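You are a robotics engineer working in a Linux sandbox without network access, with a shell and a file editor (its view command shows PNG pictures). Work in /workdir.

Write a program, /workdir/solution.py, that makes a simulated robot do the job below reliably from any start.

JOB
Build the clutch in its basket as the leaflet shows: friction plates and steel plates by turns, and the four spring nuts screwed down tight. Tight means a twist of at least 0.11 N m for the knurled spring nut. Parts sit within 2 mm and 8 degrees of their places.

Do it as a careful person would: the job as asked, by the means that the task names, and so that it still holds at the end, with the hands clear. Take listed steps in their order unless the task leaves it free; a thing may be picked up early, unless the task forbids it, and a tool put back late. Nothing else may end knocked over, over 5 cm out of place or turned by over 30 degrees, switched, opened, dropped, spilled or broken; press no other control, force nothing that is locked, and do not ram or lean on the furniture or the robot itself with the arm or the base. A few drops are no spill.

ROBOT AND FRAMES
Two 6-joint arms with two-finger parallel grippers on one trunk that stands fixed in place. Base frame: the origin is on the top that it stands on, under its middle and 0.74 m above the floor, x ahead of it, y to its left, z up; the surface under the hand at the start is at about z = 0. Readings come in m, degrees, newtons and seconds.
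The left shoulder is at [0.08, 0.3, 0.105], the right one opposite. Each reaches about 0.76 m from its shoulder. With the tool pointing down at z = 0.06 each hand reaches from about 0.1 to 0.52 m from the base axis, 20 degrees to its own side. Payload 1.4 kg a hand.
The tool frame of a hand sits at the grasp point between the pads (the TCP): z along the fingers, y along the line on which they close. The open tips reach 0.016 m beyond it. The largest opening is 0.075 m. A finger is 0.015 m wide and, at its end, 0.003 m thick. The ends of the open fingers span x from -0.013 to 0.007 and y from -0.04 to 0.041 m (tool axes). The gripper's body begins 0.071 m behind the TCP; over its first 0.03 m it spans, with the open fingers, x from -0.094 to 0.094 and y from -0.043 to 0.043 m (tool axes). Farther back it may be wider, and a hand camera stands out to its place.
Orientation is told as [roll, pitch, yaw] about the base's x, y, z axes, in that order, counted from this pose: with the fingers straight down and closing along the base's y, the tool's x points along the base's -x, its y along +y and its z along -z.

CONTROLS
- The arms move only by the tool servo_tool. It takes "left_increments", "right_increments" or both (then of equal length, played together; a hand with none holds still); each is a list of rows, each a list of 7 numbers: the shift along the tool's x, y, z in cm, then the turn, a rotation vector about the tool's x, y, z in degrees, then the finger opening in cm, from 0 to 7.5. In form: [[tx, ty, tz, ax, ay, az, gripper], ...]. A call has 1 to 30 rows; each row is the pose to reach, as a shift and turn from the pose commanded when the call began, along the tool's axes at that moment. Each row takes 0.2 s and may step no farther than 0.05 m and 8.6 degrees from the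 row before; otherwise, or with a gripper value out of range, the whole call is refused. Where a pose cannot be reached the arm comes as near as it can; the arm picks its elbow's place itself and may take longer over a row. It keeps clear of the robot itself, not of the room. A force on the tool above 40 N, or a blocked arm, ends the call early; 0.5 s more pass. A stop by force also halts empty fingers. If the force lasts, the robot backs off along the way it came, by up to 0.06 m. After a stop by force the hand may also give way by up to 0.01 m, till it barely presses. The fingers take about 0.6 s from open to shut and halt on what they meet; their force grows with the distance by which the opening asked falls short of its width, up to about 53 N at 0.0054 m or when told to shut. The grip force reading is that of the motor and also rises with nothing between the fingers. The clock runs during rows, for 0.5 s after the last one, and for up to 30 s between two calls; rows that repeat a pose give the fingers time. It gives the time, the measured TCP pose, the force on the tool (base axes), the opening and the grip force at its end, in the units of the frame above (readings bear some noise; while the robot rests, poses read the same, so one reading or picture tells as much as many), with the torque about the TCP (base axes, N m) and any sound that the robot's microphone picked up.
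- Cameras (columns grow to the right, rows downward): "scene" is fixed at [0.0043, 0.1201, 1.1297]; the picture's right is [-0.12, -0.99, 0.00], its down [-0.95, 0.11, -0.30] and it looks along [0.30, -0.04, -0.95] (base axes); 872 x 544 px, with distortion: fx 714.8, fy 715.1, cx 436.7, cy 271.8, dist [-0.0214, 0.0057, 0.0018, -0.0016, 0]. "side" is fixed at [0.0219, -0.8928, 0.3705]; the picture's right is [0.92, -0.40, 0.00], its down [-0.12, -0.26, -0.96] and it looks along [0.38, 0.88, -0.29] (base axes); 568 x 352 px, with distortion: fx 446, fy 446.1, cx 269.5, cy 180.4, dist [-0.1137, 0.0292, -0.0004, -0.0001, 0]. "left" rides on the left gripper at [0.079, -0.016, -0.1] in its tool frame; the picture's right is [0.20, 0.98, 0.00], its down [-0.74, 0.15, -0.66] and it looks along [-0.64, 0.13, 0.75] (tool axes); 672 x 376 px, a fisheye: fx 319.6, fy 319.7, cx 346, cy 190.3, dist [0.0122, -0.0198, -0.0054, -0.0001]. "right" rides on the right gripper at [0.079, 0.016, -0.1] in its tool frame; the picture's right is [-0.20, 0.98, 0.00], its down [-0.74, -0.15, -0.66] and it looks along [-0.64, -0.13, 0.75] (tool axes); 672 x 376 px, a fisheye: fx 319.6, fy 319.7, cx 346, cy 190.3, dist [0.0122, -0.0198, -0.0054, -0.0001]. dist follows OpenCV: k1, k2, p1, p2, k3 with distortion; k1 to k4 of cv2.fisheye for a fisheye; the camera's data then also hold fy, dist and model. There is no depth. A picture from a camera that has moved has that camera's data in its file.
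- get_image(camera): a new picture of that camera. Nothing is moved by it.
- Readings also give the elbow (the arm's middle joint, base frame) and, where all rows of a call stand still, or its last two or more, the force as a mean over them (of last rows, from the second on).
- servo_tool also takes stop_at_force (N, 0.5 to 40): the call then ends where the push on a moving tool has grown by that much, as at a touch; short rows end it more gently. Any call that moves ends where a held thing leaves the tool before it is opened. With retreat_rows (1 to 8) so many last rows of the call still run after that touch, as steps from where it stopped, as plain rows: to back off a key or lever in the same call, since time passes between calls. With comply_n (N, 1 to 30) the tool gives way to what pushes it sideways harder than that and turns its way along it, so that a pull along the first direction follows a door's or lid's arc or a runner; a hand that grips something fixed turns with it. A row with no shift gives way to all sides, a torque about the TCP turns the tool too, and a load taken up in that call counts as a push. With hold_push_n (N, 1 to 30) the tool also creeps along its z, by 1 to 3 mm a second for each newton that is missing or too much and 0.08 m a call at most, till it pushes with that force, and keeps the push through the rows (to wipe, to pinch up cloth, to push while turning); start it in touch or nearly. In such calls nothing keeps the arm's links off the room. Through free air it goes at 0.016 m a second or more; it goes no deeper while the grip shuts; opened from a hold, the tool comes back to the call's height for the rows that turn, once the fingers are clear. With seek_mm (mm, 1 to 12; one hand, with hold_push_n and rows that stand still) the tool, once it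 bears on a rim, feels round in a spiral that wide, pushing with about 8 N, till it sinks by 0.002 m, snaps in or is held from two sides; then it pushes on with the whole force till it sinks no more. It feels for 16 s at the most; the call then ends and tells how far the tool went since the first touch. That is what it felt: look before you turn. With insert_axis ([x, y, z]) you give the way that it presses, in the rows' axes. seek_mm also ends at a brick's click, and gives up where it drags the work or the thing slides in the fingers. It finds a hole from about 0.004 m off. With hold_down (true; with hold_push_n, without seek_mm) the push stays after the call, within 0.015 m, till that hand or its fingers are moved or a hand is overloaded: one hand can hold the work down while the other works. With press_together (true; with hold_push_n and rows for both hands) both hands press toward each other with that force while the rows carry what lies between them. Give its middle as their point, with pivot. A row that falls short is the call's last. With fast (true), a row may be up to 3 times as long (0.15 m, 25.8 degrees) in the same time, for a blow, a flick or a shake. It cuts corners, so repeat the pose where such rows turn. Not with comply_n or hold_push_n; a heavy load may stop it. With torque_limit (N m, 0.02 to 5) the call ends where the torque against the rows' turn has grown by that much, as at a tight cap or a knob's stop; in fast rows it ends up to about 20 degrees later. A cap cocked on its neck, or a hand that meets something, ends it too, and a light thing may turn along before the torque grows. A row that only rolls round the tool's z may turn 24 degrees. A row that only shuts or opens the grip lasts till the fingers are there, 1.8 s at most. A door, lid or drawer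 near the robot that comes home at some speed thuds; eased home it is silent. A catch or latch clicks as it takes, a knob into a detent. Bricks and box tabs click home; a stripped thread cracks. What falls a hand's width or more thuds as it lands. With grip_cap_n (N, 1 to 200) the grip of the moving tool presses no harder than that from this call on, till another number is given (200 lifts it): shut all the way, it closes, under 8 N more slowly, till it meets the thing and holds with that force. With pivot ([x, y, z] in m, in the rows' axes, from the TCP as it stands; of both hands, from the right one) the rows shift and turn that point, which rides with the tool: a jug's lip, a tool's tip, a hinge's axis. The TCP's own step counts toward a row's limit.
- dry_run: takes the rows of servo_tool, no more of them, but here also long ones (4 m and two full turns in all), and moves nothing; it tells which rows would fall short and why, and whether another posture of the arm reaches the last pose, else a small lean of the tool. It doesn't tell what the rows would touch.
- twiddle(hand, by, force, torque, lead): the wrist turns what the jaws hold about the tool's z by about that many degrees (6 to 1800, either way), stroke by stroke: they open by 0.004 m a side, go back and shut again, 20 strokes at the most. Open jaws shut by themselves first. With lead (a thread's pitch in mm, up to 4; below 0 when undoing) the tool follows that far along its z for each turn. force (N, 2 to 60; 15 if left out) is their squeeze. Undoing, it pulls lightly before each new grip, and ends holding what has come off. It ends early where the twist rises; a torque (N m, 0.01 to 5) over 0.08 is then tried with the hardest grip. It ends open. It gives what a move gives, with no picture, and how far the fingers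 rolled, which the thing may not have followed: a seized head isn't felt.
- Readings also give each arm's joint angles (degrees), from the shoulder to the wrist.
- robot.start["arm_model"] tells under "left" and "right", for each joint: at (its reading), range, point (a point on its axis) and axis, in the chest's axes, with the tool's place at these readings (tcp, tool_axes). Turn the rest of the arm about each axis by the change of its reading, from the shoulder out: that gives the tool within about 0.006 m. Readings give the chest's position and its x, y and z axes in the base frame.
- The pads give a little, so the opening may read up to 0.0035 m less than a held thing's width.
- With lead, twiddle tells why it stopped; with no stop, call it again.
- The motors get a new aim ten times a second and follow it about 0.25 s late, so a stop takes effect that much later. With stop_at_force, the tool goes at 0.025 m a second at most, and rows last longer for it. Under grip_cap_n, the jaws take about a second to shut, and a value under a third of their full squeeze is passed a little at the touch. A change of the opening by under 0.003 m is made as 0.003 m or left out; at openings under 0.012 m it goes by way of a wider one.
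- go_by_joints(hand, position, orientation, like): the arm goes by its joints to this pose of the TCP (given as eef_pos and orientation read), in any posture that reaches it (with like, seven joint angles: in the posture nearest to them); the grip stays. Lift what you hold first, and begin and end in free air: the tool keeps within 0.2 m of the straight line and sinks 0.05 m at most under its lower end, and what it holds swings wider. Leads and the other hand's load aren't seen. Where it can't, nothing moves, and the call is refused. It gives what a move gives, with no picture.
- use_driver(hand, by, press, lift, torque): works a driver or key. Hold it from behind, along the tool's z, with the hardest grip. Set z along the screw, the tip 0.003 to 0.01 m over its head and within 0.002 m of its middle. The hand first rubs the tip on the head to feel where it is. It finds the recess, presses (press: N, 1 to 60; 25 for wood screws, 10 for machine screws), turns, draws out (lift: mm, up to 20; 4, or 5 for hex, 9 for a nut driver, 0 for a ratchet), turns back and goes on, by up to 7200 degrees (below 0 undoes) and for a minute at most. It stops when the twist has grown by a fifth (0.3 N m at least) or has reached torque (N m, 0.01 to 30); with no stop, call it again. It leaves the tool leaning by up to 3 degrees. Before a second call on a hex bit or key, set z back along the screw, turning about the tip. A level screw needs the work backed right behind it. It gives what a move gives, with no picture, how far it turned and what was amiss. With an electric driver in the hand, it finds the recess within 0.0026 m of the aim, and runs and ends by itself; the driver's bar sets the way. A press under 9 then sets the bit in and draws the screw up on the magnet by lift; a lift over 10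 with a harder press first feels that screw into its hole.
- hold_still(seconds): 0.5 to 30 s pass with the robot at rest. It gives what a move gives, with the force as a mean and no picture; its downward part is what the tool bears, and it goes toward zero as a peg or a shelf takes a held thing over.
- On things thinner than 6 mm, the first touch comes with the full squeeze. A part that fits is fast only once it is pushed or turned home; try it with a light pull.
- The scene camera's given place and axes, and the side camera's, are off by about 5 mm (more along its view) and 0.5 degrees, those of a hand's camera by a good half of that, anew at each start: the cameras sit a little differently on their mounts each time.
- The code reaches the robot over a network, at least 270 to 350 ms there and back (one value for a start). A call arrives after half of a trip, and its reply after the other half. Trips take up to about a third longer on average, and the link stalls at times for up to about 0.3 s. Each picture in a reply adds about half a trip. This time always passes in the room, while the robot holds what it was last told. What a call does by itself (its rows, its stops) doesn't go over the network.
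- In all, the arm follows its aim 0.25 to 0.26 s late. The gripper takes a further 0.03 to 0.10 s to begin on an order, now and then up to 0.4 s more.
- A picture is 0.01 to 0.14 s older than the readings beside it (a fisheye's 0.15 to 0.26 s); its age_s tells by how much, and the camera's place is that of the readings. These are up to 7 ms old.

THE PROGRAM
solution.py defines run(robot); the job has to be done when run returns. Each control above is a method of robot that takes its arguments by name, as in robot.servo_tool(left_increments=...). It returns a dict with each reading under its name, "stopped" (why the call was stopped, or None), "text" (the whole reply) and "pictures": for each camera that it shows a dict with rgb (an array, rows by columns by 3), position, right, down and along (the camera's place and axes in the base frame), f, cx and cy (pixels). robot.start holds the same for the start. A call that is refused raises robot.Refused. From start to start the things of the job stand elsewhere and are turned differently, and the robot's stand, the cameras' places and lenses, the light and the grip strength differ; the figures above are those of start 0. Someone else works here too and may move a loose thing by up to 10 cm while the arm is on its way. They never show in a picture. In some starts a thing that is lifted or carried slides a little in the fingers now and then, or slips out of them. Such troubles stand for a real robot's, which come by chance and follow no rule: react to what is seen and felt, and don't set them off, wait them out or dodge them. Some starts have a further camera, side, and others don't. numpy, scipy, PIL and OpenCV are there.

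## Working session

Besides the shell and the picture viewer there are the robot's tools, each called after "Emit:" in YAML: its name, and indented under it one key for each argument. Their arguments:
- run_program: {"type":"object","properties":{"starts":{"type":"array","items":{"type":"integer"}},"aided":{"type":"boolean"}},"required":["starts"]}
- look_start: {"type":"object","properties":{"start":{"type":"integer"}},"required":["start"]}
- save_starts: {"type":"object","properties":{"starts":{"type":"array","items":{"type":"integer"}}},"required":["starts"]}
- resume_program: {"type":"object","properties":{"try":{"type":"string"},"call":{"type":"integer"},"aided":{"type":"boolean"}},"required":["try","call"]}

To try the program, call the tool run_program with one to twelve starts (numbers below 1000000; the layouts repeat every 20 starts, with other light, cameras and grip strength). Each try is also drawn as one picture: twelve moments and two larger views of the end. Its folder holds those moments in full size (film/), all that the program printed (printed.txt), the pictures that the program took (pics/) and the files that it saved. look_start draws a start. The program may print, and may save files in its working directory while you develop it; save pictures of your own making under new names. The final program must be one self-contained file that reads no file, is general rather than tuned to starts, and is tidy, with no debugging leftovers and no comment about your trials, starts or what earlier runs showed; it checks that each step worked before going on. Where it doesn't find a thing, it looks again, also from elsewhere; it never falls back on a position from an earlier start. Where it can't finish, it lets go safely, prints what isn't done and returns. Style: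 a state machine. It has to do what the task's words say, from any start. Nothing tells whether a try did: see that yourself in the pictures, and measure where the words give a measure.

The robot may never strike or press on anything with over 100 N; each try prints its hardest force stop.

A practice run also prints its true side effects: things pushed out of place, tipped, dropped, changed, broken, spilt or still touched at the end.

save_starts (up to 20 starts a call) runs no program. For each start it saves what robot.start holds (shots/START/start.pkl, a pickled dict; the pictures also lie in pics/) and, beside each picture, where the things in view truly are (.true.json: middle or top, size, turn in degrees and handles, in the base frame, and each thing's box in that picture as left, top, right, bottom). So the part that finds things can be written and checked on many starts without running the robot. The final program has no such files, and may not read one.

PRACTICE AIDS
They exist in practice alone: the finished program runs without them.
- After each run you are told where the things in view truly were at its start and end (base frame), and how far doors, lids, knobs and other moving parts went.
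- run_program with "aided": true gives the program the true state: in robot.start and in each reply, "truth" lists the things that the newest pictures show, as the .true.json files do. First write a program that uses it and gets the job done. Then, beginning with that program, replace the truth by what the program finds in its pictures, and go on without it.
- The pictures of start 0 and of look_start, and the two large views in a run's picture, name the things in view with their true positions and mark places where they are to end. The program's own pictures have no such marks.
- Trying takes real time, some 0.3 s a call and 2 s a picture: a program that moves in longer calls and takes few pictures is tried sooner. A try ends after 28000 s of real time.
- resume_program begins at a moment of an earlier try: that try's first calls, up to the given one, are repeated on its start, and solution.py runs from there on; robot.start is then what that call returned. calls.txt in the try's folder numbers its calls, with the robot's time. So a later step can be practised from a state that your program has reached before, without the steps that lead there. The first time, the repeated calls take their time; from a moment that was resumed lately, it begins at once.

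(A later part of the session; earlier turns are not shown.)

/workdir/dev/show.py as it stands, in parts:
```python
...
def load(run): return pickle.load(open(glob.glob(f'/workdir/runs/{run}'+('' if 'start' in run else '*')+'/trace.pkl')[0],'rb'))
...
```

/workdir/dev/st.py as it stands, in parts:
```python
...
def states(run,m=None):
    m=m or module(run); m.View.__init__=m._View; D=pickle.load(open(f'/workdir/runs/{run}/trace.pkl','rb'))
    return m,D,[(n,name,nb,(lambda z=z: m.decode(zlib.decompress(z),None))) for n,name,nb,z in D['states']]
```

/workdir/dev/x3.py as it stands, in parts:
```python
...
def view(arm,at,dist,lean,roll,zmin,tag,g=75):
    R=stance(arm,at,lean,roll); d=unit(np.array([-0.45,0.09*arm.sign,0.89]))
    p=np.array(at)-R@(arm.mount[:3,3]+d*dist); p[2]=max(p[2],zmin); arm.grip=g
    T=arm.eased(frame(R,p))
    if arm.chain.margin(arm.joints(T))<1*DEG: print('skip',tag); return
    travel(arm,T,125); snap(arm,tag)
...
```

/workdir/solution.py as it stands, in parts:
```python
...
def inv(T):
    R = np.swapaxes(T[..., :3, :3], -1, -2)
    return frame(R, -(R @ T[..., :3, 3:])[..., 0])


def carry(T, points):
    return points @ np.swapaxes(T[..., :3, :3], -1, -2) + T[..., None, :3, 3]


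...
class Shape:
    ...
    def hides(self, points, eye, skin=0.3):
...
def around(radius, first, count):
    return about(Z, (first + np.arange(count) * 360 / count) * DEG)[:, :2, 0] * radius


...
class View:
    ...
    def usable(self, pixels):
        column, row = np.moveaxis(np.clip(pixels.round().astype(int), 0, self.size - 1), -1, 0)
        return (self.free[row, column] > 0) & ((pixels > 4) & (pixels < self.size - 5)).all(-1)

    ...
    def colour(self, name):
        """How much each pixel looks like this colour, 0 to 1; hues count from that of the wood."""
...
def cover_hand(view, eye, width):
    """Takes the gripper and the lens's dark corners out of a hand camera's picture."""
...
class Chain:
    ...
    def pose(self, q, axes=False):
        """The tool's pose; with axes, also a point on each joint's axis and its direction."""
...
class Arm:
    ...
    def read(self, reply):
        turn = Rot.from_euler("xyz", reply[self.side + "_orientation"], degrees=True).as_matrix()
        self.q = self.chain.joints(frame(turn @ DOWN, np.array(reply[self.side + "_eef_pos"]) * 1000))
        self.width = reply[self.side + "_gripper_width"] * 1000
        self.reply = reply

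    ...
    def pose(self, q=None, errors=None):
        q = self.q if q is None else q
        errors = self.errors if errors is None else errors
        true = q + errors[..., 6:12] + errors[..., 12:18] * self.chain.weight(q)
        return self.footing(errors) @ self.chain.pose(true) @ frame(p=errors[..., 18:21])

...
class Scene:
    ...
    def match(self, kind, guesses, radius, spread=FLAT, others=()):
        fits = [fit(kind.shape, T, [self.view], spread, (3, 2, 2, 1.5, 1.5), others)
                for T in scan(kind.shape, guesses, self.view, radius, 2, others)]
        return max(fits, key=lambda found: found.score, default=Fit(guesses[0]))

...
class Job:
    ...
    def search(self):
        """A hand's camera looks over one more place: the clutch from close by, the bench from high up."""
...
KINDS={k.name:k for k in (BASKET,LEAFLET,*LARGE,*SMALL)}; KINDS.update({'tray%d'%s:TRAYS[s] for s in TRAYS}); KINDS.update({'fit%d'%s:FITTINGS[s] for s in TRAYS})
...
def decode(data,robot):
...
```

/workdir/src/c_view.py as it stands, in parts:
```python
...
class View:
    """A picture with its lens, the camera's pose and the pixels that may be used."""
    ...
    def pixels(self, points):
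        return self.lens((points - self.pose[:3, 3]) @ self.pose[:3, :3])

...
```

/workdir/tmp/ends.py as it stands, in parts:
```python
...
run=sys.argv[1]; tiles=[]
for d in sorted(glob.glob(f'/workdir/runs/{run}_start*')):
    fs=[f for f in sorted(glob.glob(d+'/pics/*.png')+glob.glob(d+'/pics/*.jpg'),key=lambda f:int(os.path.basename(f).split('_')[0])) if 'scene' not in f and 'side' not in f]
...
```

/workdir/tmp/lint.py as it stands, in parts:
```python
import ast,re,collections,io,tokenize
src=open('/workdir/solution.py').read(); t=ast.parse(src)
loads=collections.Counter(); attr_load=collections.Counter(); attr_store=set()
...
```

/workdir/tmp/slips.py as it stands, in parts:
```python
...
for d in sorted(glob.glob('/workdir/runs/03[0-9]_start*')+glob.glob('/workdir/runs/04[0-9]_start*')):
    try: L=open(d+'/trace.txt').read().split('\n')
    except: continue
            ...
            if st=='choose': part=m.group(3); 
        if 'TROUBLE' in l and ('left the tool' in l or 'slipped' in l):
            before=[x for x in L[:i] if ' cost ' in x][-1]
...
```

```bash
cd /workdir && grep -E "^(17[5-9]|18[0-9]|19[0-2]) " runs/039_start179/moves.txt | cut -c1-260; sed -n '/^18[1-6]/p' runs/039_start179/calls.txt | cut -c1-200; echo; grep -E "^(19[6-9]|20[0-7]) " runs/039_start165/moves.txt | cut -c1-260; python3 - <<'E'
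import cv2,glob,numpy as np
a=[cv2.imread(sorted(glob.glob(f'/workdir/runs/039_start{s}/film/*'))[-1]) for s in (179,165)]
print([x.shape for x in a])
cv2.imwrite('/workdir/tmp/a.png',np.hstack([cv2.resize(x,(760,475)) for x in a]))
E
```

```text
175 t310.6 check servo l r14 g7.50 [237.   90.8 133.1] [18.5, -21.7, -91.4] w 75.0 ff 0 F [0.9, -0.8, 1.8] M [0.0, 0.03, -0.04]  LAG [-0.1  0.1 -0.4] q [-0.1 -0.4  0.5 -0.6  0.2  0.5] sag [ 0.1 -0.1  0.  -0.2 -0.2 -0.1]
176 t312.7 check servo l r6 g7.50 [235.5  89.5 120.3] [18.3, -21.8, -91.4] w 75.0 ff 0 F [-0.3, -0.1, 1.1] M [0.04, 0.03, -0.02]  LAG [-0.4 -0.5 -3.3] q [-0.2  0.6  0.2 -0.2  0.1  0.2] sag [ 0.1 -0.1  0.  -0.2 -0.2 -0.1]
179 t321.3 survey servo l r30 g7.50 [-52.  621.3 201.6] [3.9, -15.7, 105.4] w 75.0 ff 0 F [1.4, -6.7, -5.5] M [0.06, 0.0, -0.06] 
180 t323.1 survey servo l r5 g7.50 [-104.8  600.9  203.1] [3.3, -14.9, 116.7] w 75.0 ff 0 F [0.6, -1.6, -1.6] M [-0.01, 0.0, -0.01]  LAG [-3.3 -0.3  0.1] q [ 0.5  0.6 -0.8  0.5  0.  -0.1] sag [ 0.1  0.  -0.1 -0.1 -0.2 -0.1]
184 t332.4 inspect servo l r30 g7.50 [596.7 552.7 114.2] [37.1, -11.5, -76.2] w 75.0 ff 0 F [-7.6, -4.7, -2.0] M [0.05, 0.04, 0.05] 
185 t335.2 inspect servo l r10 g7.50 [661.5 450.2 107.4] [39.5, 1.7, -97.7] w 74.4 ff 0 F [-13.6, 9.3, 5.2] M [-0.26, -0.4, 0.22]  LAG [ 28.5 -84.7 -20.1] q [-5.7  2.6  1.4 -5.3 -8.5 -3.4] sag [ 0.2  0.1 -0.3  0.1  0.  -0.2]
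187 t337.6 recover servo l r6 g7.50 [661.5 450.2 107.5] [39.5, 1.8, -97.6] w 74.4 ff 0 F [-12.8, 8.1, 6.7] M [-0.28, -0.41, 0.23]  LAG [ 28.5 -84.7 -20.2] q [-5.7  2.7  1.3 -5.2 -8.6 -3.5] sag [ 0.2  0.1 -0.3  0.1  0.  -0.2]
189 t340.0 recover servo l r6 g7.50 [661.5 450.2 107.5] [39.5, 1.9, -97.6] w 74.4 ff 0 F [-12.5, 7.7, 5.5] M [-0.27, -0.43, 0.21]  LAG [ 28.5 -84.7 -20.2] q [-5.6  2.7  1.2 -5.2 -8.7 -3.5] sag [ 0.2  0.1 -0.3  0.1  0.  -0.2]
191 t342.4 recover servo l r6 g7.50 [661.5 450.2 107.5] [39.4, 2.0, -97.6] w 74.4 ff 0 F [-12.8, 7.5, 6.9] M [-0.31, -0.42, 0.25]  LAG [ 28.5 -84.7 -20.2] q [-5.6  2.6  1.4 -5.3 -8.8 -3.4] sag [ 0.2  0.1 -0.3  0.1  0.  -0.2]
181 323.5 s get_image
182 325.1 s dry_run
183 325.6 s dry_run
184 332.4 s servo_tool
185 335.2 s servo_tool
186 337.6 s servo_tool

196 t380.7 pick servo l r7 g7.50 [424.6  46.7  85.6] [-1.0, -3.4, -142.5] w 75.0 ff 0 F [-2.8, 1.5, -0.9] M [0.02, 0.02, 0.03]  LAG [ 0.3 -0.5 -3.6] q [-0.   0.8 -0.5  0.3 -0.  -0.2] sag [-0.1 -0.1  0.3 -0.2  0.1 -0.1]
197 t383.2 pick servo l r8 g7.50 [421.7  46.2  63.8] [-1.7, -3.6, -142.6] w 75.0 ff 0 F [3.1, -1.1, 0.1] M [0.02, 0.04, -0.06]  LAG [-0.5 -2.2  4.9] q [-0.4 -0.7  0.1 -0.3  0.3  0.5] sag [-0.2  0.1  0.  -0.   0.1  0. ]
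198 t385.1 pick servo l r5 g7.50 [425.5  46.3  80.6] [-1.4, -3.3, -142.4] w 75.0 ff 0 F [-3.4, 2.9, -1.2] M [-0.05, -0.04, -0.03]  LAG [ 0.5  0.1 -2.2] q [-0.   0.4 -0.2  0.   0.2  0.1] sag [-0.2  0.1  0.  -0.   0.1  0. ]
199 t387.4 pick servo l r7 g7.50 [423.   44.6  67.4] [-1.6, -3.6, -142.6] w 75.0 ff 0 F [4.5, -3.2, 1.0] M [0.05, 0.02, -0.04]  LAG [-1.8 -2.1  3.4] q [-0.3 -0.9  0.7 -0.6 -0.2  0.4] sag [-0.2  0.1  0.  -0.   0.1  0. ]
200 t388.9 pick servo l r2 g7.00 [422.7  44.7  67.1] [-1.7, -3.6, -142.6] w 69.9 ff 0 F [4.9, -3.4, 0.6] M [0.08, 0.0, 0.0]  LAG [-1.5 -2.2  3.7] q [-0.3 -0.9  0.7 -0.6 -0.2  0.4] sag [-0.2  0.1  0.  -0.   0.1  0. ]
201 t390.9 pick servo l r4 g0.00 [422.2  44.9  67.2] [-1.7, -3.5, -142.6] w 67.1 ff 53 F [3.8, -2.0, 0.7] M [0.06, 0.15, -0.03]  LAG [-1.  -2.4  3.6] q [-0.2 -0.8  0.4 -0.5 -0.3  0.3] sag [-0.2  0.1  0.  -0.   0.1  0. ]
202 t393.8 pick servo l r10 g0.00 [421.  46.  74.] [-1.2, -4.0, -142.5] w 67.1 ff 53 F [4.9, -3.2, -9.7] M [-0.12, -0.42, 0.02]  LAG [ 1.3 -1.1 33.3] q [-0.2 -3.6 -1.5  1.2  0.5  0. ] sag [-0.2  0.1  0.  -0.   0.1  0. ]
203 t395.9 pick servo l r6 g0.00 [421.4  43.5  69.2] [-1.3, -3.9, -142.8] w 67.1 ff 53 F [0.4, 1.6, 0.9] M [-0.14, 0.23, -0.03]  LAG [-1.1  0.8 -8. ] q [-0.3  0.9  0.4 -0.3  0.9  0.4] sag [-0.2  0.1  0.  -0.   0.1  0. ]
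204 t398.8 recover servo l r10 g0.00 [420.6  44.6  74. ] [-1.1, -4.1, -142.9] w 67.1 ff 53 F [0.6, -0.8, -10.2] M [-0.18, -0.49, -0.02]  LAG [ 0.9 -1.1 35.3] q [-0.1 -3.9 -1.4  1.2  0.1  0.1] sag [-0.2  0.1  0.  -0.   0.1  0. ]
205 t400.9 recover servo l r6 g0.00 [420.8  42.5  69.5] [-0.9, -4.1, -143.0] w 67.1 ff 53 F [0.1, 0.9, 2.1] M [-0.11, 0.2, 0.03]  LAG [-1.2  0.4 -6.3] q [-0.3  1.  -0.2  0.3  0.7  0.4] sag [-0.2  0.1  0.  -0.   0.1  0. ]
206 t404.0 recover servo l r10 g0.00 [419.2  42.7  75.2] [-0.7, -4.6, -143.1] w 67.1 ff 53 F [7.4, -5.3, -9.3] M [-0.11, -0.46, -0.04]  LAG [ 1.7 -0.1 34.3] q [-0.1 -3.4 -2.   1.7  0.5  0.1] sag [-0.2  0.1  0.  -0.   0.1  0. ]
207 t406.2 recover servo l r6 g0.00 [420.1  42.1  68. ] [-0.7, -4.3, -143.2] w 67.1 ff 53 F [-0.4, 0.5, 1.6] M [0.0, 0.19, -0.02]  LAG [-1.   0.1 -4.5] q [-0.3  0.9 -0.4  0.4  0.6  0.5] sag [-0.2  0.1  0.  -0.   0.1  0. ]
[(400, 640, 3), (400, 640, 3)]
```

View /workdir/tmp/a.png

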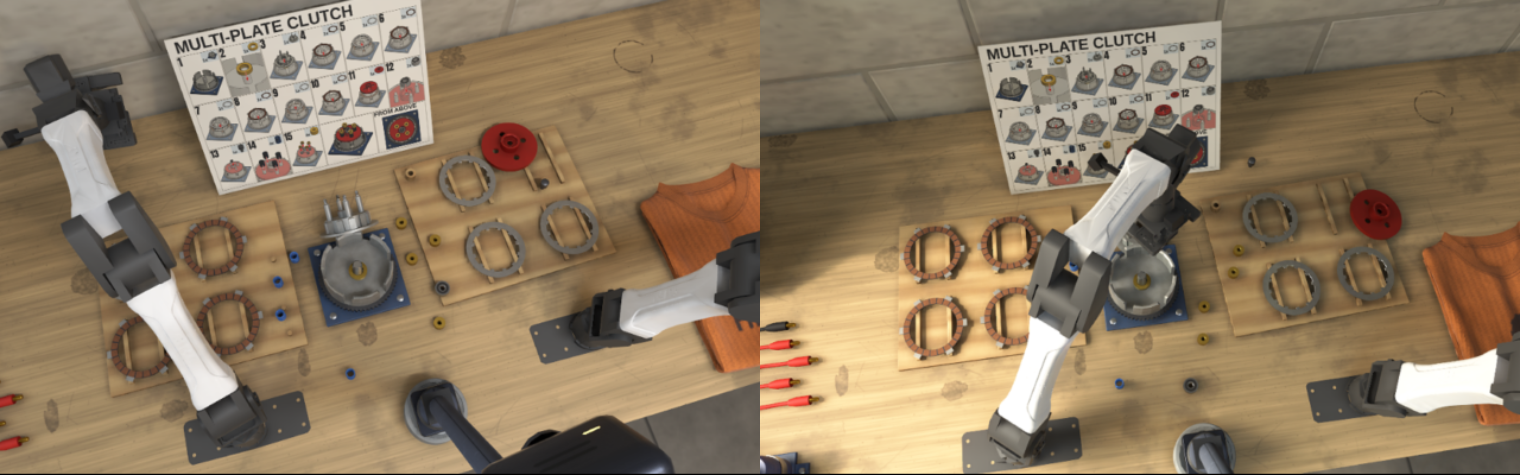

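```bash
cd /workdir && cat > tmp/drops.py <<'E'
"""drops.py RUN [kind]: scene crops after each injected drop"""
import sys,glob,re,pickle,cv2,numpy as np
sys.path.insert(0,'/workdir'); 
run=sys.argv[1]; want=sys.argv[2] if len(sys.argv)>2 else ''
import importlib.util
sp=importlib.util.spec_from_file_location('sol','/workdir/solution.py'); S=importlib.util.module_from_spec(sp); sp.loader.exec_module(S)
tiles=[]; cases=[]
for d in sorted(glob.glob(f'/workdir/runs/{run}_start*')):
    L=open(d+'/trace.txt').read().split('\n'); T=None
    for i,l in enumerate(L):
        if ('INJECT' in l or 'TROUBLE' in l and 'left the tool' in l) and re.search(want,l):
            T=T or pickle.load(open(d+'/trace.pkl','rb'))
            call=next(int(x.split()[0]) for x in L[i:] if re.match(r'\d+ t',x))
            sc=[k for k,v in enumerate(T['views']) if v.get('model')!='fisheye' and 'fish' not in str(v.get('model'))]
            after=[k for k in sc if T['views'][k]['call']>call]
            if not after: continue
            before=[k for k in sc if T['views'][k]['call']<call][-1]
            v=T['views'][after[0]]; rgb=cv2.imdecode(v['png'],1); S.NOW['robot']=type('R',(),{'n':0}); view=S.View(dict(v,rgb=rgb))
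            st=[s for s in T['states'] if s[0]<=call][-1]
            b=next(f[2] for f in T['fits'][::-1] if f[1]=='basket')[:3,3]
            c=view.pixels(b+[0,0,30]); t=cv2.resize(cv2.getRectSubPix(rgb,(180,170),tuple(map(float,c))),None,fx=1.7,fy=1.7,interpolation=cv2.INTER_CUBIC)[...,::-1].copy()
            cv2.putText(t,'%s v%d c%d'%(d.split('start')[1],after[0],call),(3,15),0,0.5,(0,255,255),1); tiles.append(t); cases.append((d,call,before,after[0],l))
pickle.dump(cases,open(f'/workdir/tmp/cases_{run}.pkl','wb'))
while len(tiles)%5: tiles.append(tiles[0]*0)
cv2.imwrite('/workdir/tmp/a.png',np.vstack([np.hstack(tiles[i:i+5]) for i in range(0,len(tiles),5)]))
E
rm -f tmp/a.png; python3 tmp/drops.py 039 "plate|pin|hub"; sed -n '/^def scan/,/^def /p;/def likeness/,/^def \|^class /p' src/c_view.py | head -60
```

```text
    def likeness(self, shape, T, others=()):
        """How well the picture's edges agree with a shape at this pose."""
        points, tangents = self.outline(shape, T, others)
        return self.agreement(*self.normals(T, points, tangents)[:2]) if len(points) >= 8 else 0.0


class Fit:
def scan(shape, guesses, view, radius, step, others=(), keep=3):
    """Slides each guessed pose about on the level, and gives the best matches."""
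    ticks = np.arange(-radius, radius + 0.01, step)
    shifts = np.stack(np.meshgrid(ticks, ticks, 0), -1).reshape(-1, 3)
    ranked = []
    for T in guesses:
        points, tangents = view.outline(shape, T, others)
        if len(points) >= 8:
            thin = max(1, len(points) // 120)
            normals = view.normals(T, points[::thin], tangents[::thin])[1]
            scores = view.agreement(view.pixels(carry(T, points[::thin]) + shifts[:, None]), normals)
            ranked.append((scores.max(), shifted(T, shifts[scores.argmax()])))
    return [T for _, T in sorted(ranked, key=lambda item: -item[0])[:keep]]
```

View /workdir/tmp/a.png

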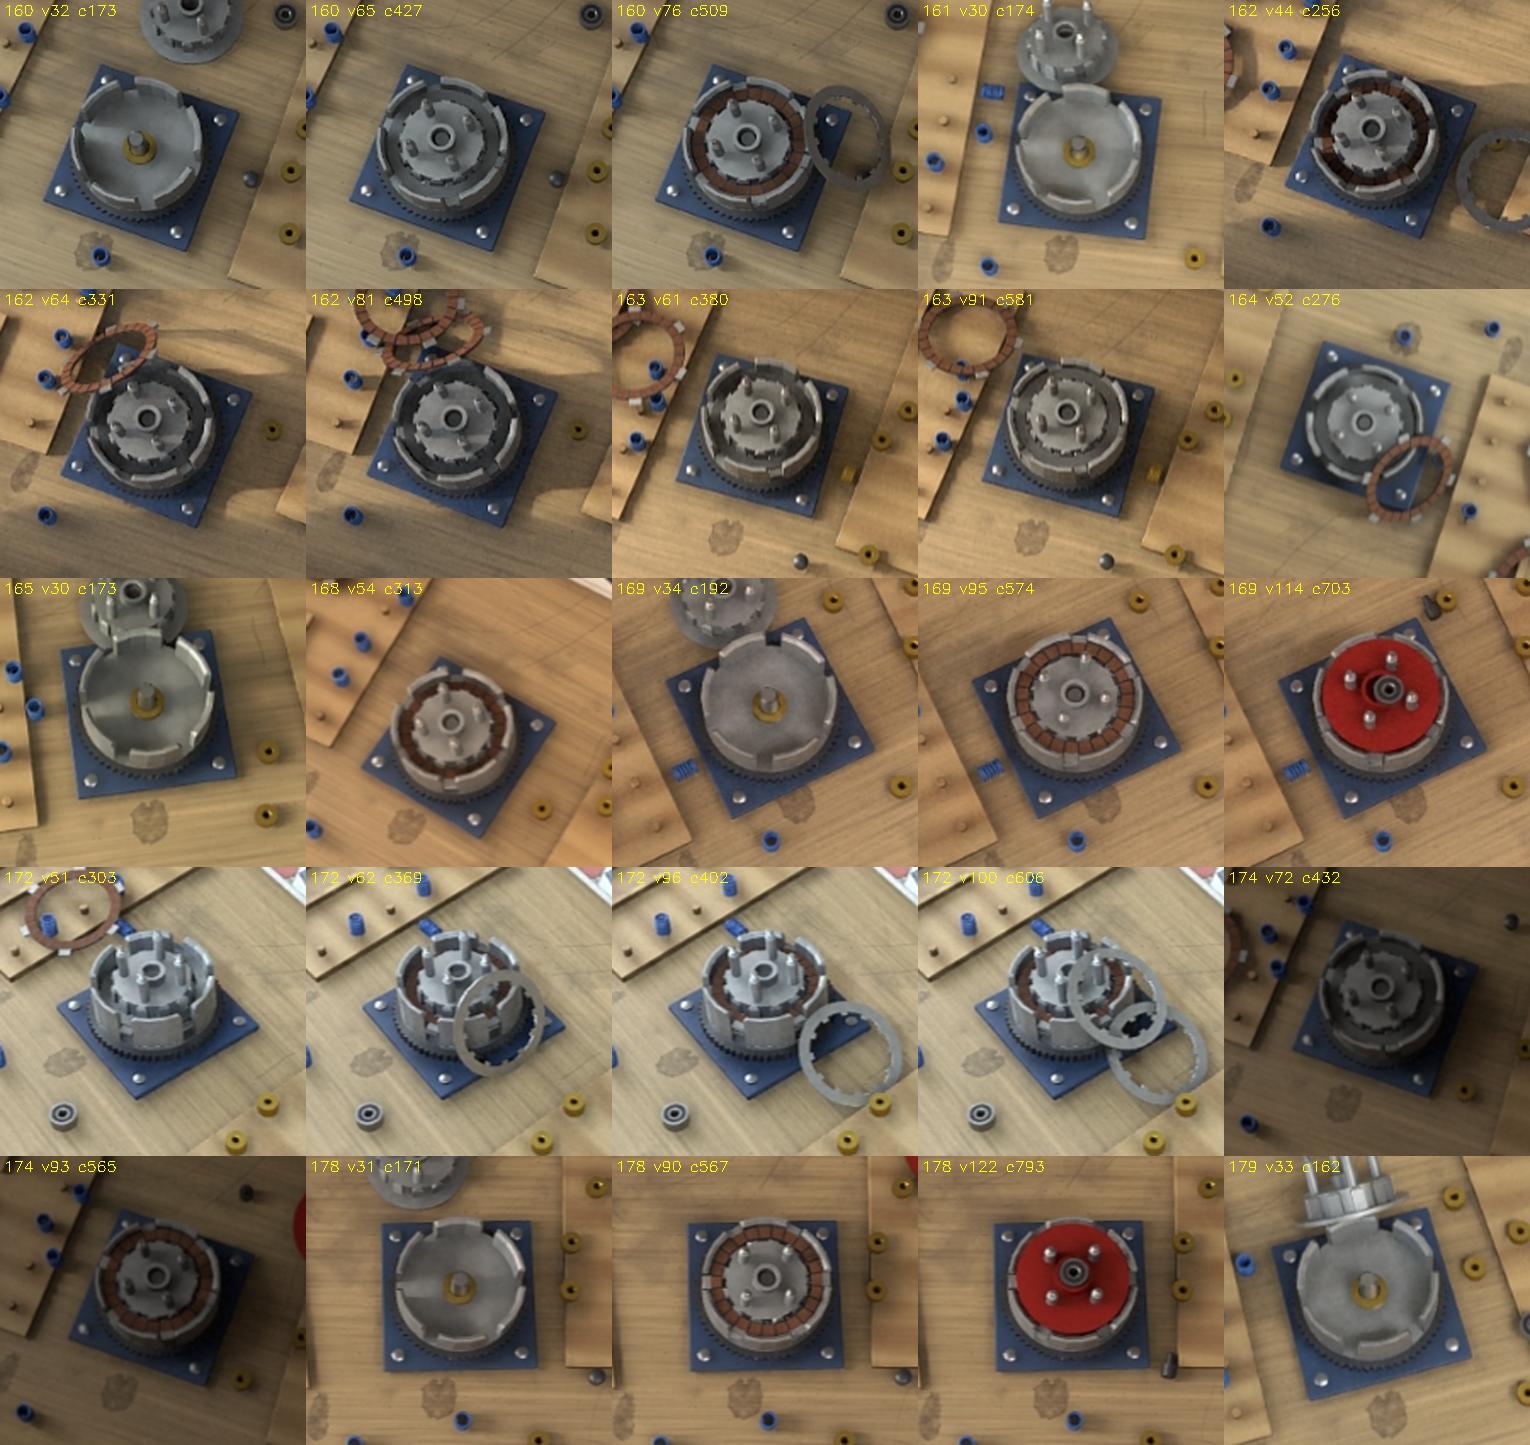

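```bash
cd /workdir && cat > tmp/lib9.py <<'E'
import sys,glob,re,pickle,cv2,numpy as np,importlib.util,zlib
sp=importlib.util.spec_from_file_location('sol','/workdir/solution.py'); S=importlib.util.module_from_spec(sp); sp.loader.exec_module(S)
S.NOW['robot']=type('R',(),{'n':0}); S.NOW['state']='x'
_T={}
def trace(d):
    if d not in _T: _T.clear(); _T[d]=pickle.load(open(d+'/trace.pkl','rb'))
    return _T[d]
def view_of(T,k):
    v=T['views'][k]; view=S.View(dict(v,rgb=cv2.imdecode(v['png'],1)))
    if 'pose' in v and v['pose'] is not None: view.pose=v['pose']
    if v.get('eye') is not None: S.cover_hand(view,v['eye'],v['width'])
    return view
def job_at(T,call,state=None):
    s=[s for s in T['states'] if s[0]<=call and state in (None,s[1])][-1]
    return S.decode(zlib.decompress(s[3]),None)
E
cat > tmp/col.py <<'E'
from lib9 import *
from collections import defaultdict
R=defaultdict(list)
for d in sorted(glob.glob('/workdir/runs/03[89]_start*')):
    T=trace(d); L=open(d+'/trace.txt').read()
    for m in re.finditer(r'DUE v(\d+) (friction plate|steel plate|pressure plate) (\S+) n\d+ (\[.*?\])',L):
        k=int(m.group(1)); v=T['views'][k]
        if v['state']!='check': continue
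        f=[f for f in T['fits'] if f[0]==k and f[1]==m.group(2)][-1]; seat=f[4]; kind=S.KINDS[f[1]]
        view=view_of(T,k); pts=S.carry(seat,np.c_[S.around(47.5,0,72),np.full(72,3.)])
        keep=view.usable(view.pixels(pts))
        for n,P in f[5]:
            if n in('basket','hub'):
                loc=S.carry(S.inv(P),np.vstack([view.pose[:3,3],pts])); keep&=~S.KINDS[n].shape.hides(loc[1:],loc[0])
        c,r=view.pixels(pts[keep]).round().astype(int).T
        R[m.group(2)].append((round(float(view.colour('brown')[r,c].mean()),2),round(float(view.colour('grey')[r,c].mean()),2),round(float(view.colour('red')[r,c].mean()),2),int(keep.sum()),d[-3:],k,m.group(3)))
for n,l in R.items():
    l.sort(key=lambda x:x[1]); print(n,len(l)); print(' low grey',l[:9]); print(' high grey',l[-22:])
pickle.dump(dict(R),open('/workdir/tmp/col.pkl','wb'))
E
cd tmp && python3 col.py; grep -A22 "INJECT bearing" ../runs/039_start169/trace.txt | cut -c1-130 | grep -v "basket 0"
```

```text
friction plate 213
 low grey [(1.0, 0.0, 0.0, 66, '203', 62, '0.54'), (1.0, 0.0, 0.0, 63, '203', 76, '0.60'), (0.99, 0.0, 0.0, 66, '206', 69, '0.60'), (1.0, 0.0, 0.0, 66, '206', 81, '0.66'), (0.99, 0.0, 0.0, 68, '207', 87, '0.75'), (1.0, 0.0, 0.0, 68, '209', 56, '0.63'), (1.0, 0.0, 0.0, 66, '209', 70, '0.53'), (0.99, 0.0, 0.0, 67, '209', 83, '0.65'), (0.99, 0.0, 0.0, 66, '210', 69, '0.60')]
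 high grey [(0.57, 0.37, 0.0, 55, '172', 67, '0.43'), (0.59, 0.37, 0.0, 56, '172', 85, '0.41'), (0.59, 0.38, 0.0, 55, '172', 70, '0.41'), (0.57, 0.38, 0.0, 56, '172', 81, '0.43'), (0.51, 0.38, 0.0, 62, '172', 157, '0.42'), (0.53, 0.42, 0.0, 63, '172', 162, '0.43'), (0.54, 0.43, 0.0, 56, '172', 77, '0.37'), (0.48, 0.46, 0.0, 63, '172', 154, '0.47'), (0.29, 0.7, 0.0, 24, '164', 51, '0.42'), (0.28, 0.71, 0.0, 28, '164', 47, '0.42'), (0.23, 0.76, 0.0, 28, '164', 50, '0.39'), (0.1, 0.89, 0.0, 66, '162', 58, '0.40'), (0.11, 0.9, 0.0, 59, '162', 54, '0.45'), (0.1, 0.9, 0.0, 63, '162', 56, '0.46'), (0.09, 0.9, 0.0, 67, '162', 63, '0.41'), (0.08, 0.91, 0.0, 48, '164', 46, '0.39'), (0.0, 0.99, 0.0, 66, '164', 49, '0.47'), (0.0, 1.0, 0.0, 66, '162', 55, '0.60'), (0.0, 1.0, 0.0, 66, '162', 59, '0.52'), (0.0, 1.0, 0.0, 32, '162', 60, '0.43'), (0.0, 1.0, 0.0, 66, '162', 62, '0.50'), (0.0, 1.0, 0.0, 52, '164', 45, '0.40')]
steel plate 132
 low grey [(0.97, 0.0, 0.0, 72, '160', 75, '0.56'), (1.0, 0.0, 0.0, 72, '172', 61, '0.58'), (0.85, 0.12, 0.0, 72, '172', 99, '0.55'), (0.1, 0.78, 0.0, 52, '164', 88, '0.45'), (0.1, 0.8, 0.0, 52, '164', 105, '0.43'), (0.09, 0.82, 0.0, 52, '164', 109, '0.50'), (0.15, 0.82, 0.0, 55, '164', 124, '0.28'), (0.08, 0.83, 0.0, 52, '164', 93, '0.40'), (0.12, 0.83, 0.0, 31, '164', 113, '0.31')]
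 high grey [(0.0, 1.0, 0.0, 52, '164', 103, '0.60'), (0.0, 1.0, 0.0, 56, '164', 104, '0.52'), (0.0, 1.0, 0.0, 53, '164', 107, '0.55'), (0.0, 1.0, 0.0, 55, '164', 108, '0.53'), (0.0, 1.0, 0.0, 56, '164', 116, '0.55'), (0.0, 1.0, 0.0, 29, '164', 117, '0.41'), (0.0, 1.0, 0.0, 55, '164', 119, '0.53'), (0.0, 1.0, 0.0, 55, '164', 120, '0.58'), (0.0, 1.0, 0.0, 29, '164', 121, '0.42'), (0.0, 1.0, 0.0, 56, '164', 123, '0.49'), (0.0, 1.0, 0.0, 57, '168', 44, '0.62'), (0.0, 1.0, 0.0, 65, '168', 59, '0.52'), (0.0, 1.0, 0.0, 66, '168', 71, '0.72'), (0.0, 1.0, 0.0, 62, '168', 72, '0.74'), (0.0, 1.0, 0.0, 72, '168', 75, '0.65'), (0.0, 1.0, 0.0, 71, '169', 71, '0.58'), (0.0, 1.0, 0.0, 71, '169', 84, '0.67'), (0.0, 1.0, 0.0, 58, '172', 47, '0.58'), (0.0, 1.0, 0.0, 64, '174', 68, '0.57'), (0.0, 1.0, 0.0, 69, '174', 83, '0.65'), (0.0, 1.0, 0.0, 68, '178', 49, '0.63'), (0.0, 1.0, 0.0, 59, '178', 78, '0.72')]
pressure plate 20
 low grey [(0.0, 0.0, 0.99, 70, '203', 105, '0.65'), (0.0, 0.0, 1.0, 72, '206', 87, '0.63'), (0.18, 0.0, 0.81, 64, '207', 93, '0.70'), (0.18, 0.0, 0.8, 62, '209', 89, '0.71'), (0.14, 0.0, 0.85, 64, '211', 90, '0.66'), (0.02, 0.0, 0.97, 72, '213', 92, '0.58'), (0.0, 0.0, 0.98, 64, '214', 95, '0.64'), (0.15, 0.0, 0.82, 62, '215', 90, '0.71'), (0.02, 0.0, 0.98, 60, '216', 87, '0.59')]
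 high grey [(0.0, 0.0, 0.99, 70, '203', 105, '0.65'), (0.0, 0.0, 1.0, 72, '206', 87, '0.63'), (0.18, 0.0, 0.81, 64, '207', 93, '0.70'), (0.18, 0.0, 0.8, 62, '209', 89, '0.71'), (0.14, 0.0, 0.85, 64, '211', 90, '0.66'), (0.02, 0.0, 0.97, 72, '213', 92, '0.58'), (0.0, 0.0, 0.98, 64, '214', 95, '0.64'), (0.15, 0.0, 0.82, 62, '215', 90, '0.71'), (0.02, 0.0, 0.98, 60, '216', 87, '0.59'), (0.02, 0.0, 0.97, 72, '217', 87, '0.50'), (0.02, 0.0, 0.98, 62, '217', 88, '0.49'), (0.01, 0.0, 0.99, 63, '231', 92, '0.61'), (0.21, 0.0, 0.76, 63, '160', 87, '0.65'), (0.02, 0.0, 0.97, 72, '161', 93, '0.66'), (0.01, 0.0, 0.99, 72, '163', 103, '0.63'), (0.01, 0.0, 0.99, 70, '168', 90, '0.64'), (0.01, 0.0, 0.98, 71, '169', 100, '0.62'), (0.03, 0.0, 0.94, 69, '174', 100, '0.60'), (0.02, 0.01, 0.98, 70, '210', 87, '0.58'), (0.18, 0.02, 0.76, 62, '178', 95, '0.69')]
  INJECT bearing 31 33 [296.3  39.5 135.8]
  TROUBLE injected
652 t1260 recover 
654 t1265 check 
    DUE v106 bearing 0.27 n134 [ 0.3 -0.4  2.1] [0.  0.1 0. ] twist -0.6
    DUE v107 bearing 0.26 n113 [-0.1  0.1 -0.8] [-0.  -0.2  0. ] twist -0.6
    DUE v108 bearing 0.34 n113 [-0.1 -0.  -0.9] [-0.3  0.1  0. ] twist -0.6
667 t1285 survey 
671 t1296 choose pin #12
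671 t1296 inspect 
    v110 pin 0.00 at [486.1 -22.   14. ] tilt 0
    v110 pin 0.71 at [483.5 -19.1  12.6] tilt 0
681 t1318 plan 
    right final cost 0.6 at [483.5 -19.1  13. ] tilt 0 lean 10/10 goal z 96 gap 6 held [-1.  -0.  15.4] 1s
686 t1318 pick 
    v112 pin 0.80 n61 d [ 3.3 -0.4  0.1] [ 0. -0.  0.]
    arrive 3 [0.4 0.2 1.2]
    width 13.5 held [-1.6 -0.  15.6]
699 t1351 study_load 
    v113 pin 0.79 n24 d [-0.4  3.1  0.6] [-0.2 -0.4 -0. ]
```

```bash
cd /workdir && cat > tmp/acc.py <<'E'
import glob,re,pickle,numpy as np
from collections import defaultdict
R=defaultdict(list)
for d in sorted(glob.glob('/workdir/runs/03[58]_start*')):
    L=open(d+'/trace.txt').read()
    for m in re.finditer(r'\n\d+ t\d+ check \n((?:  .*\n)+)\d+ t\d+ (\w+)',L):
        D=re.findall(r'DUE v(\d+) ([a-z ]+) (\d\S+) n',m.group(1))
        if m.group(2) in('survey','finish') and D: R[D[-1][1]].append((float(D[-1][2]),len(D),d[-3:],int(D[-1][0])))
for k,l in R.items():
    l.sort(); print(k,len(l),'median',l[len(l)//2][0],'multi',sum(x[1]>1 for x in l),l[:7])
C=pickle.load(open('/workdir/tmp/col.pkl','rb'))
print(sorted(x[0] for x in C['friction plate'] if x[4]>='200')[:12],sorted(x[1] for x in C['steel plate'] if x[4]>='200')[:12])
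E
python3 tmp/acc.py; sed -n '/^def basket_shape/,/^def leaflet_shape/p' src/b_shape.py; sed -n '/    def hides/,/^def /p' src/b_shape.py
```

```text
spacer 22 median 0.69 multi 1 [(0.54, 1, '211', 26), (0.56, 2, 't53', 35), (0.58, 1, '100', 28), (0.59, 1, '217', 26), (0.64, 1, '206', 26), (0.64, 1, '216', 26), (0.65, 1, '215', 27)]
hub 22 median 0.54 multi 5 [(0.47, 2, '211', 33), (0.49, 2, '103', 33), (0.5, 1, '114', 34), (0.52, 1, '113', 39), (0.52, 1, '209', 34), (0.52, 3, '109', 34), (0.53, 1, '210', 32)]
friction plate 88 median 0.61 multi 1 [(0.51, 1, '109', 41), (0.51, 3, '100', 45), (0.53, 1, '103', 54), (0.53, 1, '109', 54), (0.53, 1, '209', 70), (0.53, 1, '211', 65), (0.53, 1, '213', 57)]
steel plate 66 median 0.6 multi 13 [(0.51, 1, '103', 61), (0.51, 1, '109', 47), (0.51, 1, '213', 75), (0.51, 1, '217', 47), (0.51, 1, '217', 59), (0.51, 1, 't35', 48), (0.51, 2, '109', 74)]
pressure plate 22 median 0.62 multi 2 [(0.49, 2, '217', 88), (0.51, 1, '109', 86), (0.52, 2, '100', 100), (0.53, 1, '103', 87), (0.55, 1, 't35', 92), (0.56, 1, 't37', 92), (0.58, 1, '210', 87)]
bearing 22 median 0.66 multi 10 [(0.41, 3, 't50', 98), (0.51, 1, '100', 113), (0.52, 1, '210', 96), (0.55, 2, '109', 95), (0.56, 2, '114', 108), (0.57, 2, '217', 98), (0.58, 1, 't35', 100)]
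pin 22 median 0.55 multi 5 [(0.33, 1, '210', 106), (0.41, 1, '214', 112), (0.43, 1, '231', 109), (0.44, 2, '100', 123), (0.46, 1, '109', 103), (0.47, 2, 't50', 108), (0.49, 2, '213', 109)]
spring 88 median 0.59 multi 1 [(0.38, 1, '211', 146), (0.41, 1, 't53', 139), (0.42, 1, '100', 141), (0.42, 1, '109', 131), (0.43, 1, '214', 137), (0.43, 1, 't53', 159), (0.44, 1, '211', 138)]
nut 85 median 0.62 multi 0 [(0.43, 1, '100', 235), (0.45, 1, '114', 238), (0.46, 1, '217', 203), (0.48, 1, '103', 270), (0.48, 1, '113', 280), (0.5, 1, '103', 195), (0.5, 1, '103', 221)]
[0.77, 0.8, 0.81, 0.81, 0.83, 0.83, 0.84, 0.85, 0.87, 0.87, 0.88, 0.88] [0.9, 0.94, 0.96, 0.97, 0.97, 0.98, 0.99, 0.99, 0.99, 0.99, 0.99, 0.99]
def basket_shape():
    s = Shape()
    for turn in range(0, 360, 90):
        s.line((75, -75, 8.5), (75, 75, 8.5), 24, turn)
    for bolt in around(84.85, 45, 4):
        s.ring(5.95, 12.9, 10, bolt)
        s.tube(0, 6, 0, 13, bolt)
    s.ring(61.05, 27.1, 60)
    for turn in range(0, 360, 60):
        for radius, z, gap in ((61.1, 70, 9.1), (58, 70, 9.1), (54.95, 66.9, 7.4), (54.95, 32, 7.4)):
            end, slot = np.arcsin(np.array([gap, 7.4]) / radius) / DEG
            angles = np.array([end, 20 + slot / 3, 40 - slot / 3, 60 - end])
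            corners = about(Z, angles * DEG)[..., 0] * radius + Z * z
            for a, b in zip(corners, corners[1:]):
                s.line(a, b, 4, turn)
        for y in (-7.4, 7.4):
            for x in (60.65, 54.45):
                s.line((x, y, 34), (x, y, 65), 8, turn)
    s.wall(8.5, 32, 66, 10)
    s.ring(6.5, 69, 16)
    s.ring(8.5, 32, 16)
    s.block((0, 0, 5), (75, 75, 5))
    s.tube(0, 61.05, 0, 32)
    s.tube(0, 68, 14, 24)
    s.tube(55.2, 60.8, 0, 66.9, teeth=(6, 0, -7.6))
    s.tube(58, 60.8, 66, 70, teeth=(6, 0, -9.1))
    s.tube(0, 8.5, 0, 66)
    s.tube(0, 6.5, 65, 69)
    return s


def hub_shape():
    s = Shape()
    s.ring(53, 4.4, 80)
    for turn in range(15, 360, 30):
        for y in (-5.7, 5.7):
            s.line((40.95, y, 5.4), (40.95, y, 20), 5, turn)
        s.line((40.95, -5.7, 4.4), (40.95, 5.7, 4.4), 3, turn)
        s.ring(37.65, 25.4, 3, span=(turn + 9, turn + 21))
    s.ring(13, 36.2, 30)
    s.ring(8.7, 36.2, 24)
    s.ring(13, 25.4, 24)
    s.wall(13, 25.4, 36.2, 3)
    for post in POSTS:
        s.wall(4.94, 25.4, 55, 10, post)
        s.ring(4.94, 56.5, 10, post)
        s.ring(4.94, 25.4, 10, post)
        s.wall(2.55, 56.5, 62, 4, post)
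        s.ring(1.55, 64, 6, post)
        s.tube(0, 4.94, 25, 56.5, post)
        s.tube(0, 2.55, 56, 63, post)
    s.tube(0, 53, 0, 4.4)
    s.tube(0, 37.65, 0, 25.4)
    s.tube(37, 40.95, 0, 21, teeth=(12, 15, 5.7))
    s.tube(8.7, 13, 25, 36.2)
    return s


def friction_shape():
    s = Shape()
    for turn in range(0, 360, 60):
        s.ring(53.3, 3, 14, span=(turn + 8, turn + 52))
        s.line((60, -6.5, 3), (60, 6.5, 3), 4, turn)
        for y in (-6.5, 6.5):
            s.line((52.3, y, 3), (60, y, 3), 3, turn)
    s.ring(42.3, 3, 80)
    s.tube(42.3, 53.3, 0, 3)
    s.tube(53, 60, 0, 3, teeth=(6, 0, 6.5))
    return s


def steel_shape():
    s = Shape()
    s.ring(53, 2, 100)
    for turn in range(0, 360, 30):
        s.ring(41.9, 2, 5, span=(turn + 7, turn + 23))
        s.line((38.35, -3.35, 2), (38.35, 3.35, 2), 3, turn)
        for y in (-3.35, 3.35):
            s.line((41.4, y, 2), (38.85, y, 2), 2, turn)
    s.tube(41.9, 53, 0, 2)
    s.tube(38.35, 42, 0, 2, teeth=(12, 0, 3.35))
    return s


def pressure_shape():
    s = Shape()
    s.ring(53, 7.9, 100)
    s.ring(53, 0, 100)
    s.ring(17.6, 24, 30)
    s.ring(14.3, 24, 30)
    s.ring(17.6, 7.9, 30)
    s.ring(14.3, 18, 24)
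    s.wall(17.6, 7.9, 24, 5)
    for post in POSTS:
        s.ring(5.5, 7.9, 14, post)
    s.tube(0, 53, 0, 7.9)
    s.tube(14.3, 17.6, 7, 24)
    s.tube(0, 17.6, 7, 18)
    return s


def bush_shape(inner, outer, half, marks=(), rounded=0.0, sunk=0.0):
    """A round part with a bore, the same way up or down; its origin is its middle."""
    s = Shape()
    for side in (1, -1):
        s.ring(outer - 0.2 * rounded, side * (half - rounded), 36)
        s.ring(inner, side * (half - rounded - sunk), 12 + int(inner * 1.5))
        for radius in marks:
            s.ring(radius, side * half, 12 + int(radius * 1.5))
    s.wall(outer - 0.2 * rounded, rounded - half, half - rounded, int(half))
    s.tube(inner - 0.3 + sunk, outer, -half + 0.8 * rounded, half - 0.8 * rounded)
    return s


def pin_shape():
    s = Shape()
    s.ring(7.3, 11.1, 28)
    s.ring(7.3, 0, 28)
    s.ring(3.4, -13, 14)
    s.wall(7.3, 0, 11.1, 8)
    s.wall(3.4, -13, 0, 8)
    s.tube(0, 7.4, 0, 11.2)
    s.tube(0, 3.4, -13, 1)
    return s


PITCH = 144.0  # between the plates on a tray
TRAY_TOP, RAIL_TOP = 9.0, 17.0


def tray_shape(side):
    """The origin lies amid the four pairs of rails; side is 1 for the left tray and -1 for the right."""
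    s = Shape()
    corners = np.array([[139, 139, TRAY_TOP], [139, -195, TRAY_TOP], [-139, -195, TRAY_TOP], [-139, 139, TRAY_TOP]])
    for a, b in zip(corners * [1, side, 1], np.roll(corners, 1, 0) * [1, side, 1]):
        s.line(a, b, 40)
    s.block((0, -28 * side, 0), (139, 167, TRAY_TOP))
    return s


def fittings_shape(side):
    """The rails on a tray, with the pegs for the springs or the socket for the pin."""
    s = Shape()
    for x in (-PITCH / 2, PITCH / 2):
        for y in np.add.outer([-PITCH / 2, PITCH / 2], [-29, 29]).flat:
            s.block((x, y, 0), (57, 4, RAIL_TOP))
            for edge in (y - 4, y + 4):
                s.line((x - 57, edge, RAIL_TOP), (x + 57, edge, RAIL_TOP), 10)
    for x, y, radius, top in [(-115 + 46 * k, -168, 4.5, 23) for k in range(4)] if side > 0 else [(121, 172, 8, 30)]:
        s.tube(0, radius, 0, top, (x, y))
        s.ring(radius, top, 12, (x, y))
    return s


LEAFLET_LEAN = 30 * DEG


def leaflet_shape():
    def hides(self, points, eye, skin=0.3):
        hidden = np.zeros(len(points), bool)
        way = eye - points
        flat = (way[:, :2] ** 2).sum(1) + 1e-9
        for tube in self.tubes:
            start = points[:, :2] - tube[:2]
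            nearest = -(start * way[:, :2]).sum(1) / flat
            miss = ((start + nearest[:, None] * way[:, :2]) ** 2).sum(1)
            inner, outer = (np.sqrt(np.maximum(r ** 2 - miss, 0) / flat)
                            for r in (tube[2] + skin * (tube[2] > 0), tube[3] - skin))
            ends = np.sort((tube[4:6, None] + [[skin], [-skin]] - points[:, 2]) / (way[:, 2] + 1e-9), 0)
            low = np.maximum(np.maximum(ends[0], 0), nearest - outer)
            high = np.minimum(np.minimum(ends[1], 1), nearest + outer)
            for enter, leave in ((low, np.minimum(high, nearest - inner)), (np.maximum(low, nearest + inner), high)):
                hit = leave > enter
                if tube[6] and hit.any():
                    at = start[hit] + np.linspace(enter[hit], leave[hit], 4)[..., None] * way[hit, :2]
                    hit[hit] = (self.off_teeth(tube, at[..., 0], at[..., 1]) < -skin).any(0)
                hidden |= hit
        return hidden

    def distance(self, points):
        """How far points lie outside the solids; below 0 inside."""
        def join(*gaps):
            return np.sqrt(sum(np.maximum(gap, 0) ** 2 for gap in gaps)) + np.minimum(np.maximum.reduce(gaps), 0)

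        least = np.full(points.shape[:-1], np.inf)
        for tube in self.tubes:
            x, y = points[..., 0] - tube[0], points[..., 1] - tube[1]
            radius = np.hypot(x, y)
            gaps = [np.maximum(radius - tube[3], tube[2] - radius) if tube[2] else radius - tube[3],
                    np.maximum(points[..., 2] - tube[5], tube[4] - points[..., 2])]
            if tube[6]:
                gaps.append(self.off_teeth(tube, x, y))
            least = np.minimum(least, join(*gaps))
        for middle, half in self.blocks:
            least = np.minimum(least, join(*np.moveaxis(np.abs(points - middle) - half, -1, 0)))
        return least


def around(radius, first, count):
```

```bash
cd /workdir && cat > tmp/dif.py <<'E'
from lib9 import *
cases=pickle.load(open('/workdir/tmp/cases_039.pkl','rb')); tiles=[]
for d,call,b,a,l in cases:
    if (d[-3:],a) not in [('160',76),('162',64),('164',52),('172',62),('172',100),('169',114),('179',33),('174',72),('160',65),('178',122)]: continue
    T=trace(d); A,B=view_of(T,a),view_of(T,b)
    f=lambda v:np.log(cv2.GaussianBlur(v.rgb.astype(np.float32),(0,0),0.8)+10)
    D=f(A)-f(B); print(d[-3:],np.median(D,(0,1)).round(3),np.percentile(np.abs(D).max(-1),[50,80]).round(3)); D-=np.median(D,(0,1))
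    D=np.abs(D).max(-1)
    bb=next(f[2] for f in T['fits'][::-1] if f[1]=='basket')[:3,3]; c=A.pixels(bb+[0,0,30])
    t=cv2.resize(cv2.getRectSubPix(np.clip(D*255/0.4,0,255).astype(np.uint8),(180,170),tuple(map(float,c))),None,fx=1.6,fy=1.6); tiles.append(t)
cv2.imwrite('/workdir/tmp/a.png',np.vstack([np.hstack(tiles[i:i+5]) for i in range(0,10,5)]))
E
rm -f tmp/a.png; cd tmp; python3 dif.py
```

```text
160 [0. 0. 0.] [0. 0.]
160 [0. 0. 0.] [0. 0.]
162 [ 0. -0. -0.] [0. 0.]
164 [0. 0. 0.] [0. 0.]
169 [0. 0. 0.] [0. 0.]
172 [-0. -0. -0.] [0. 0.]
172 [0. 0. 0.] [0. 0.]
174 [0. 0. 0.] [0. 0.]
178 [-0.  0.  0.] [0. 0.]
179 [-0. -0. -0.] [0. 0.]
```

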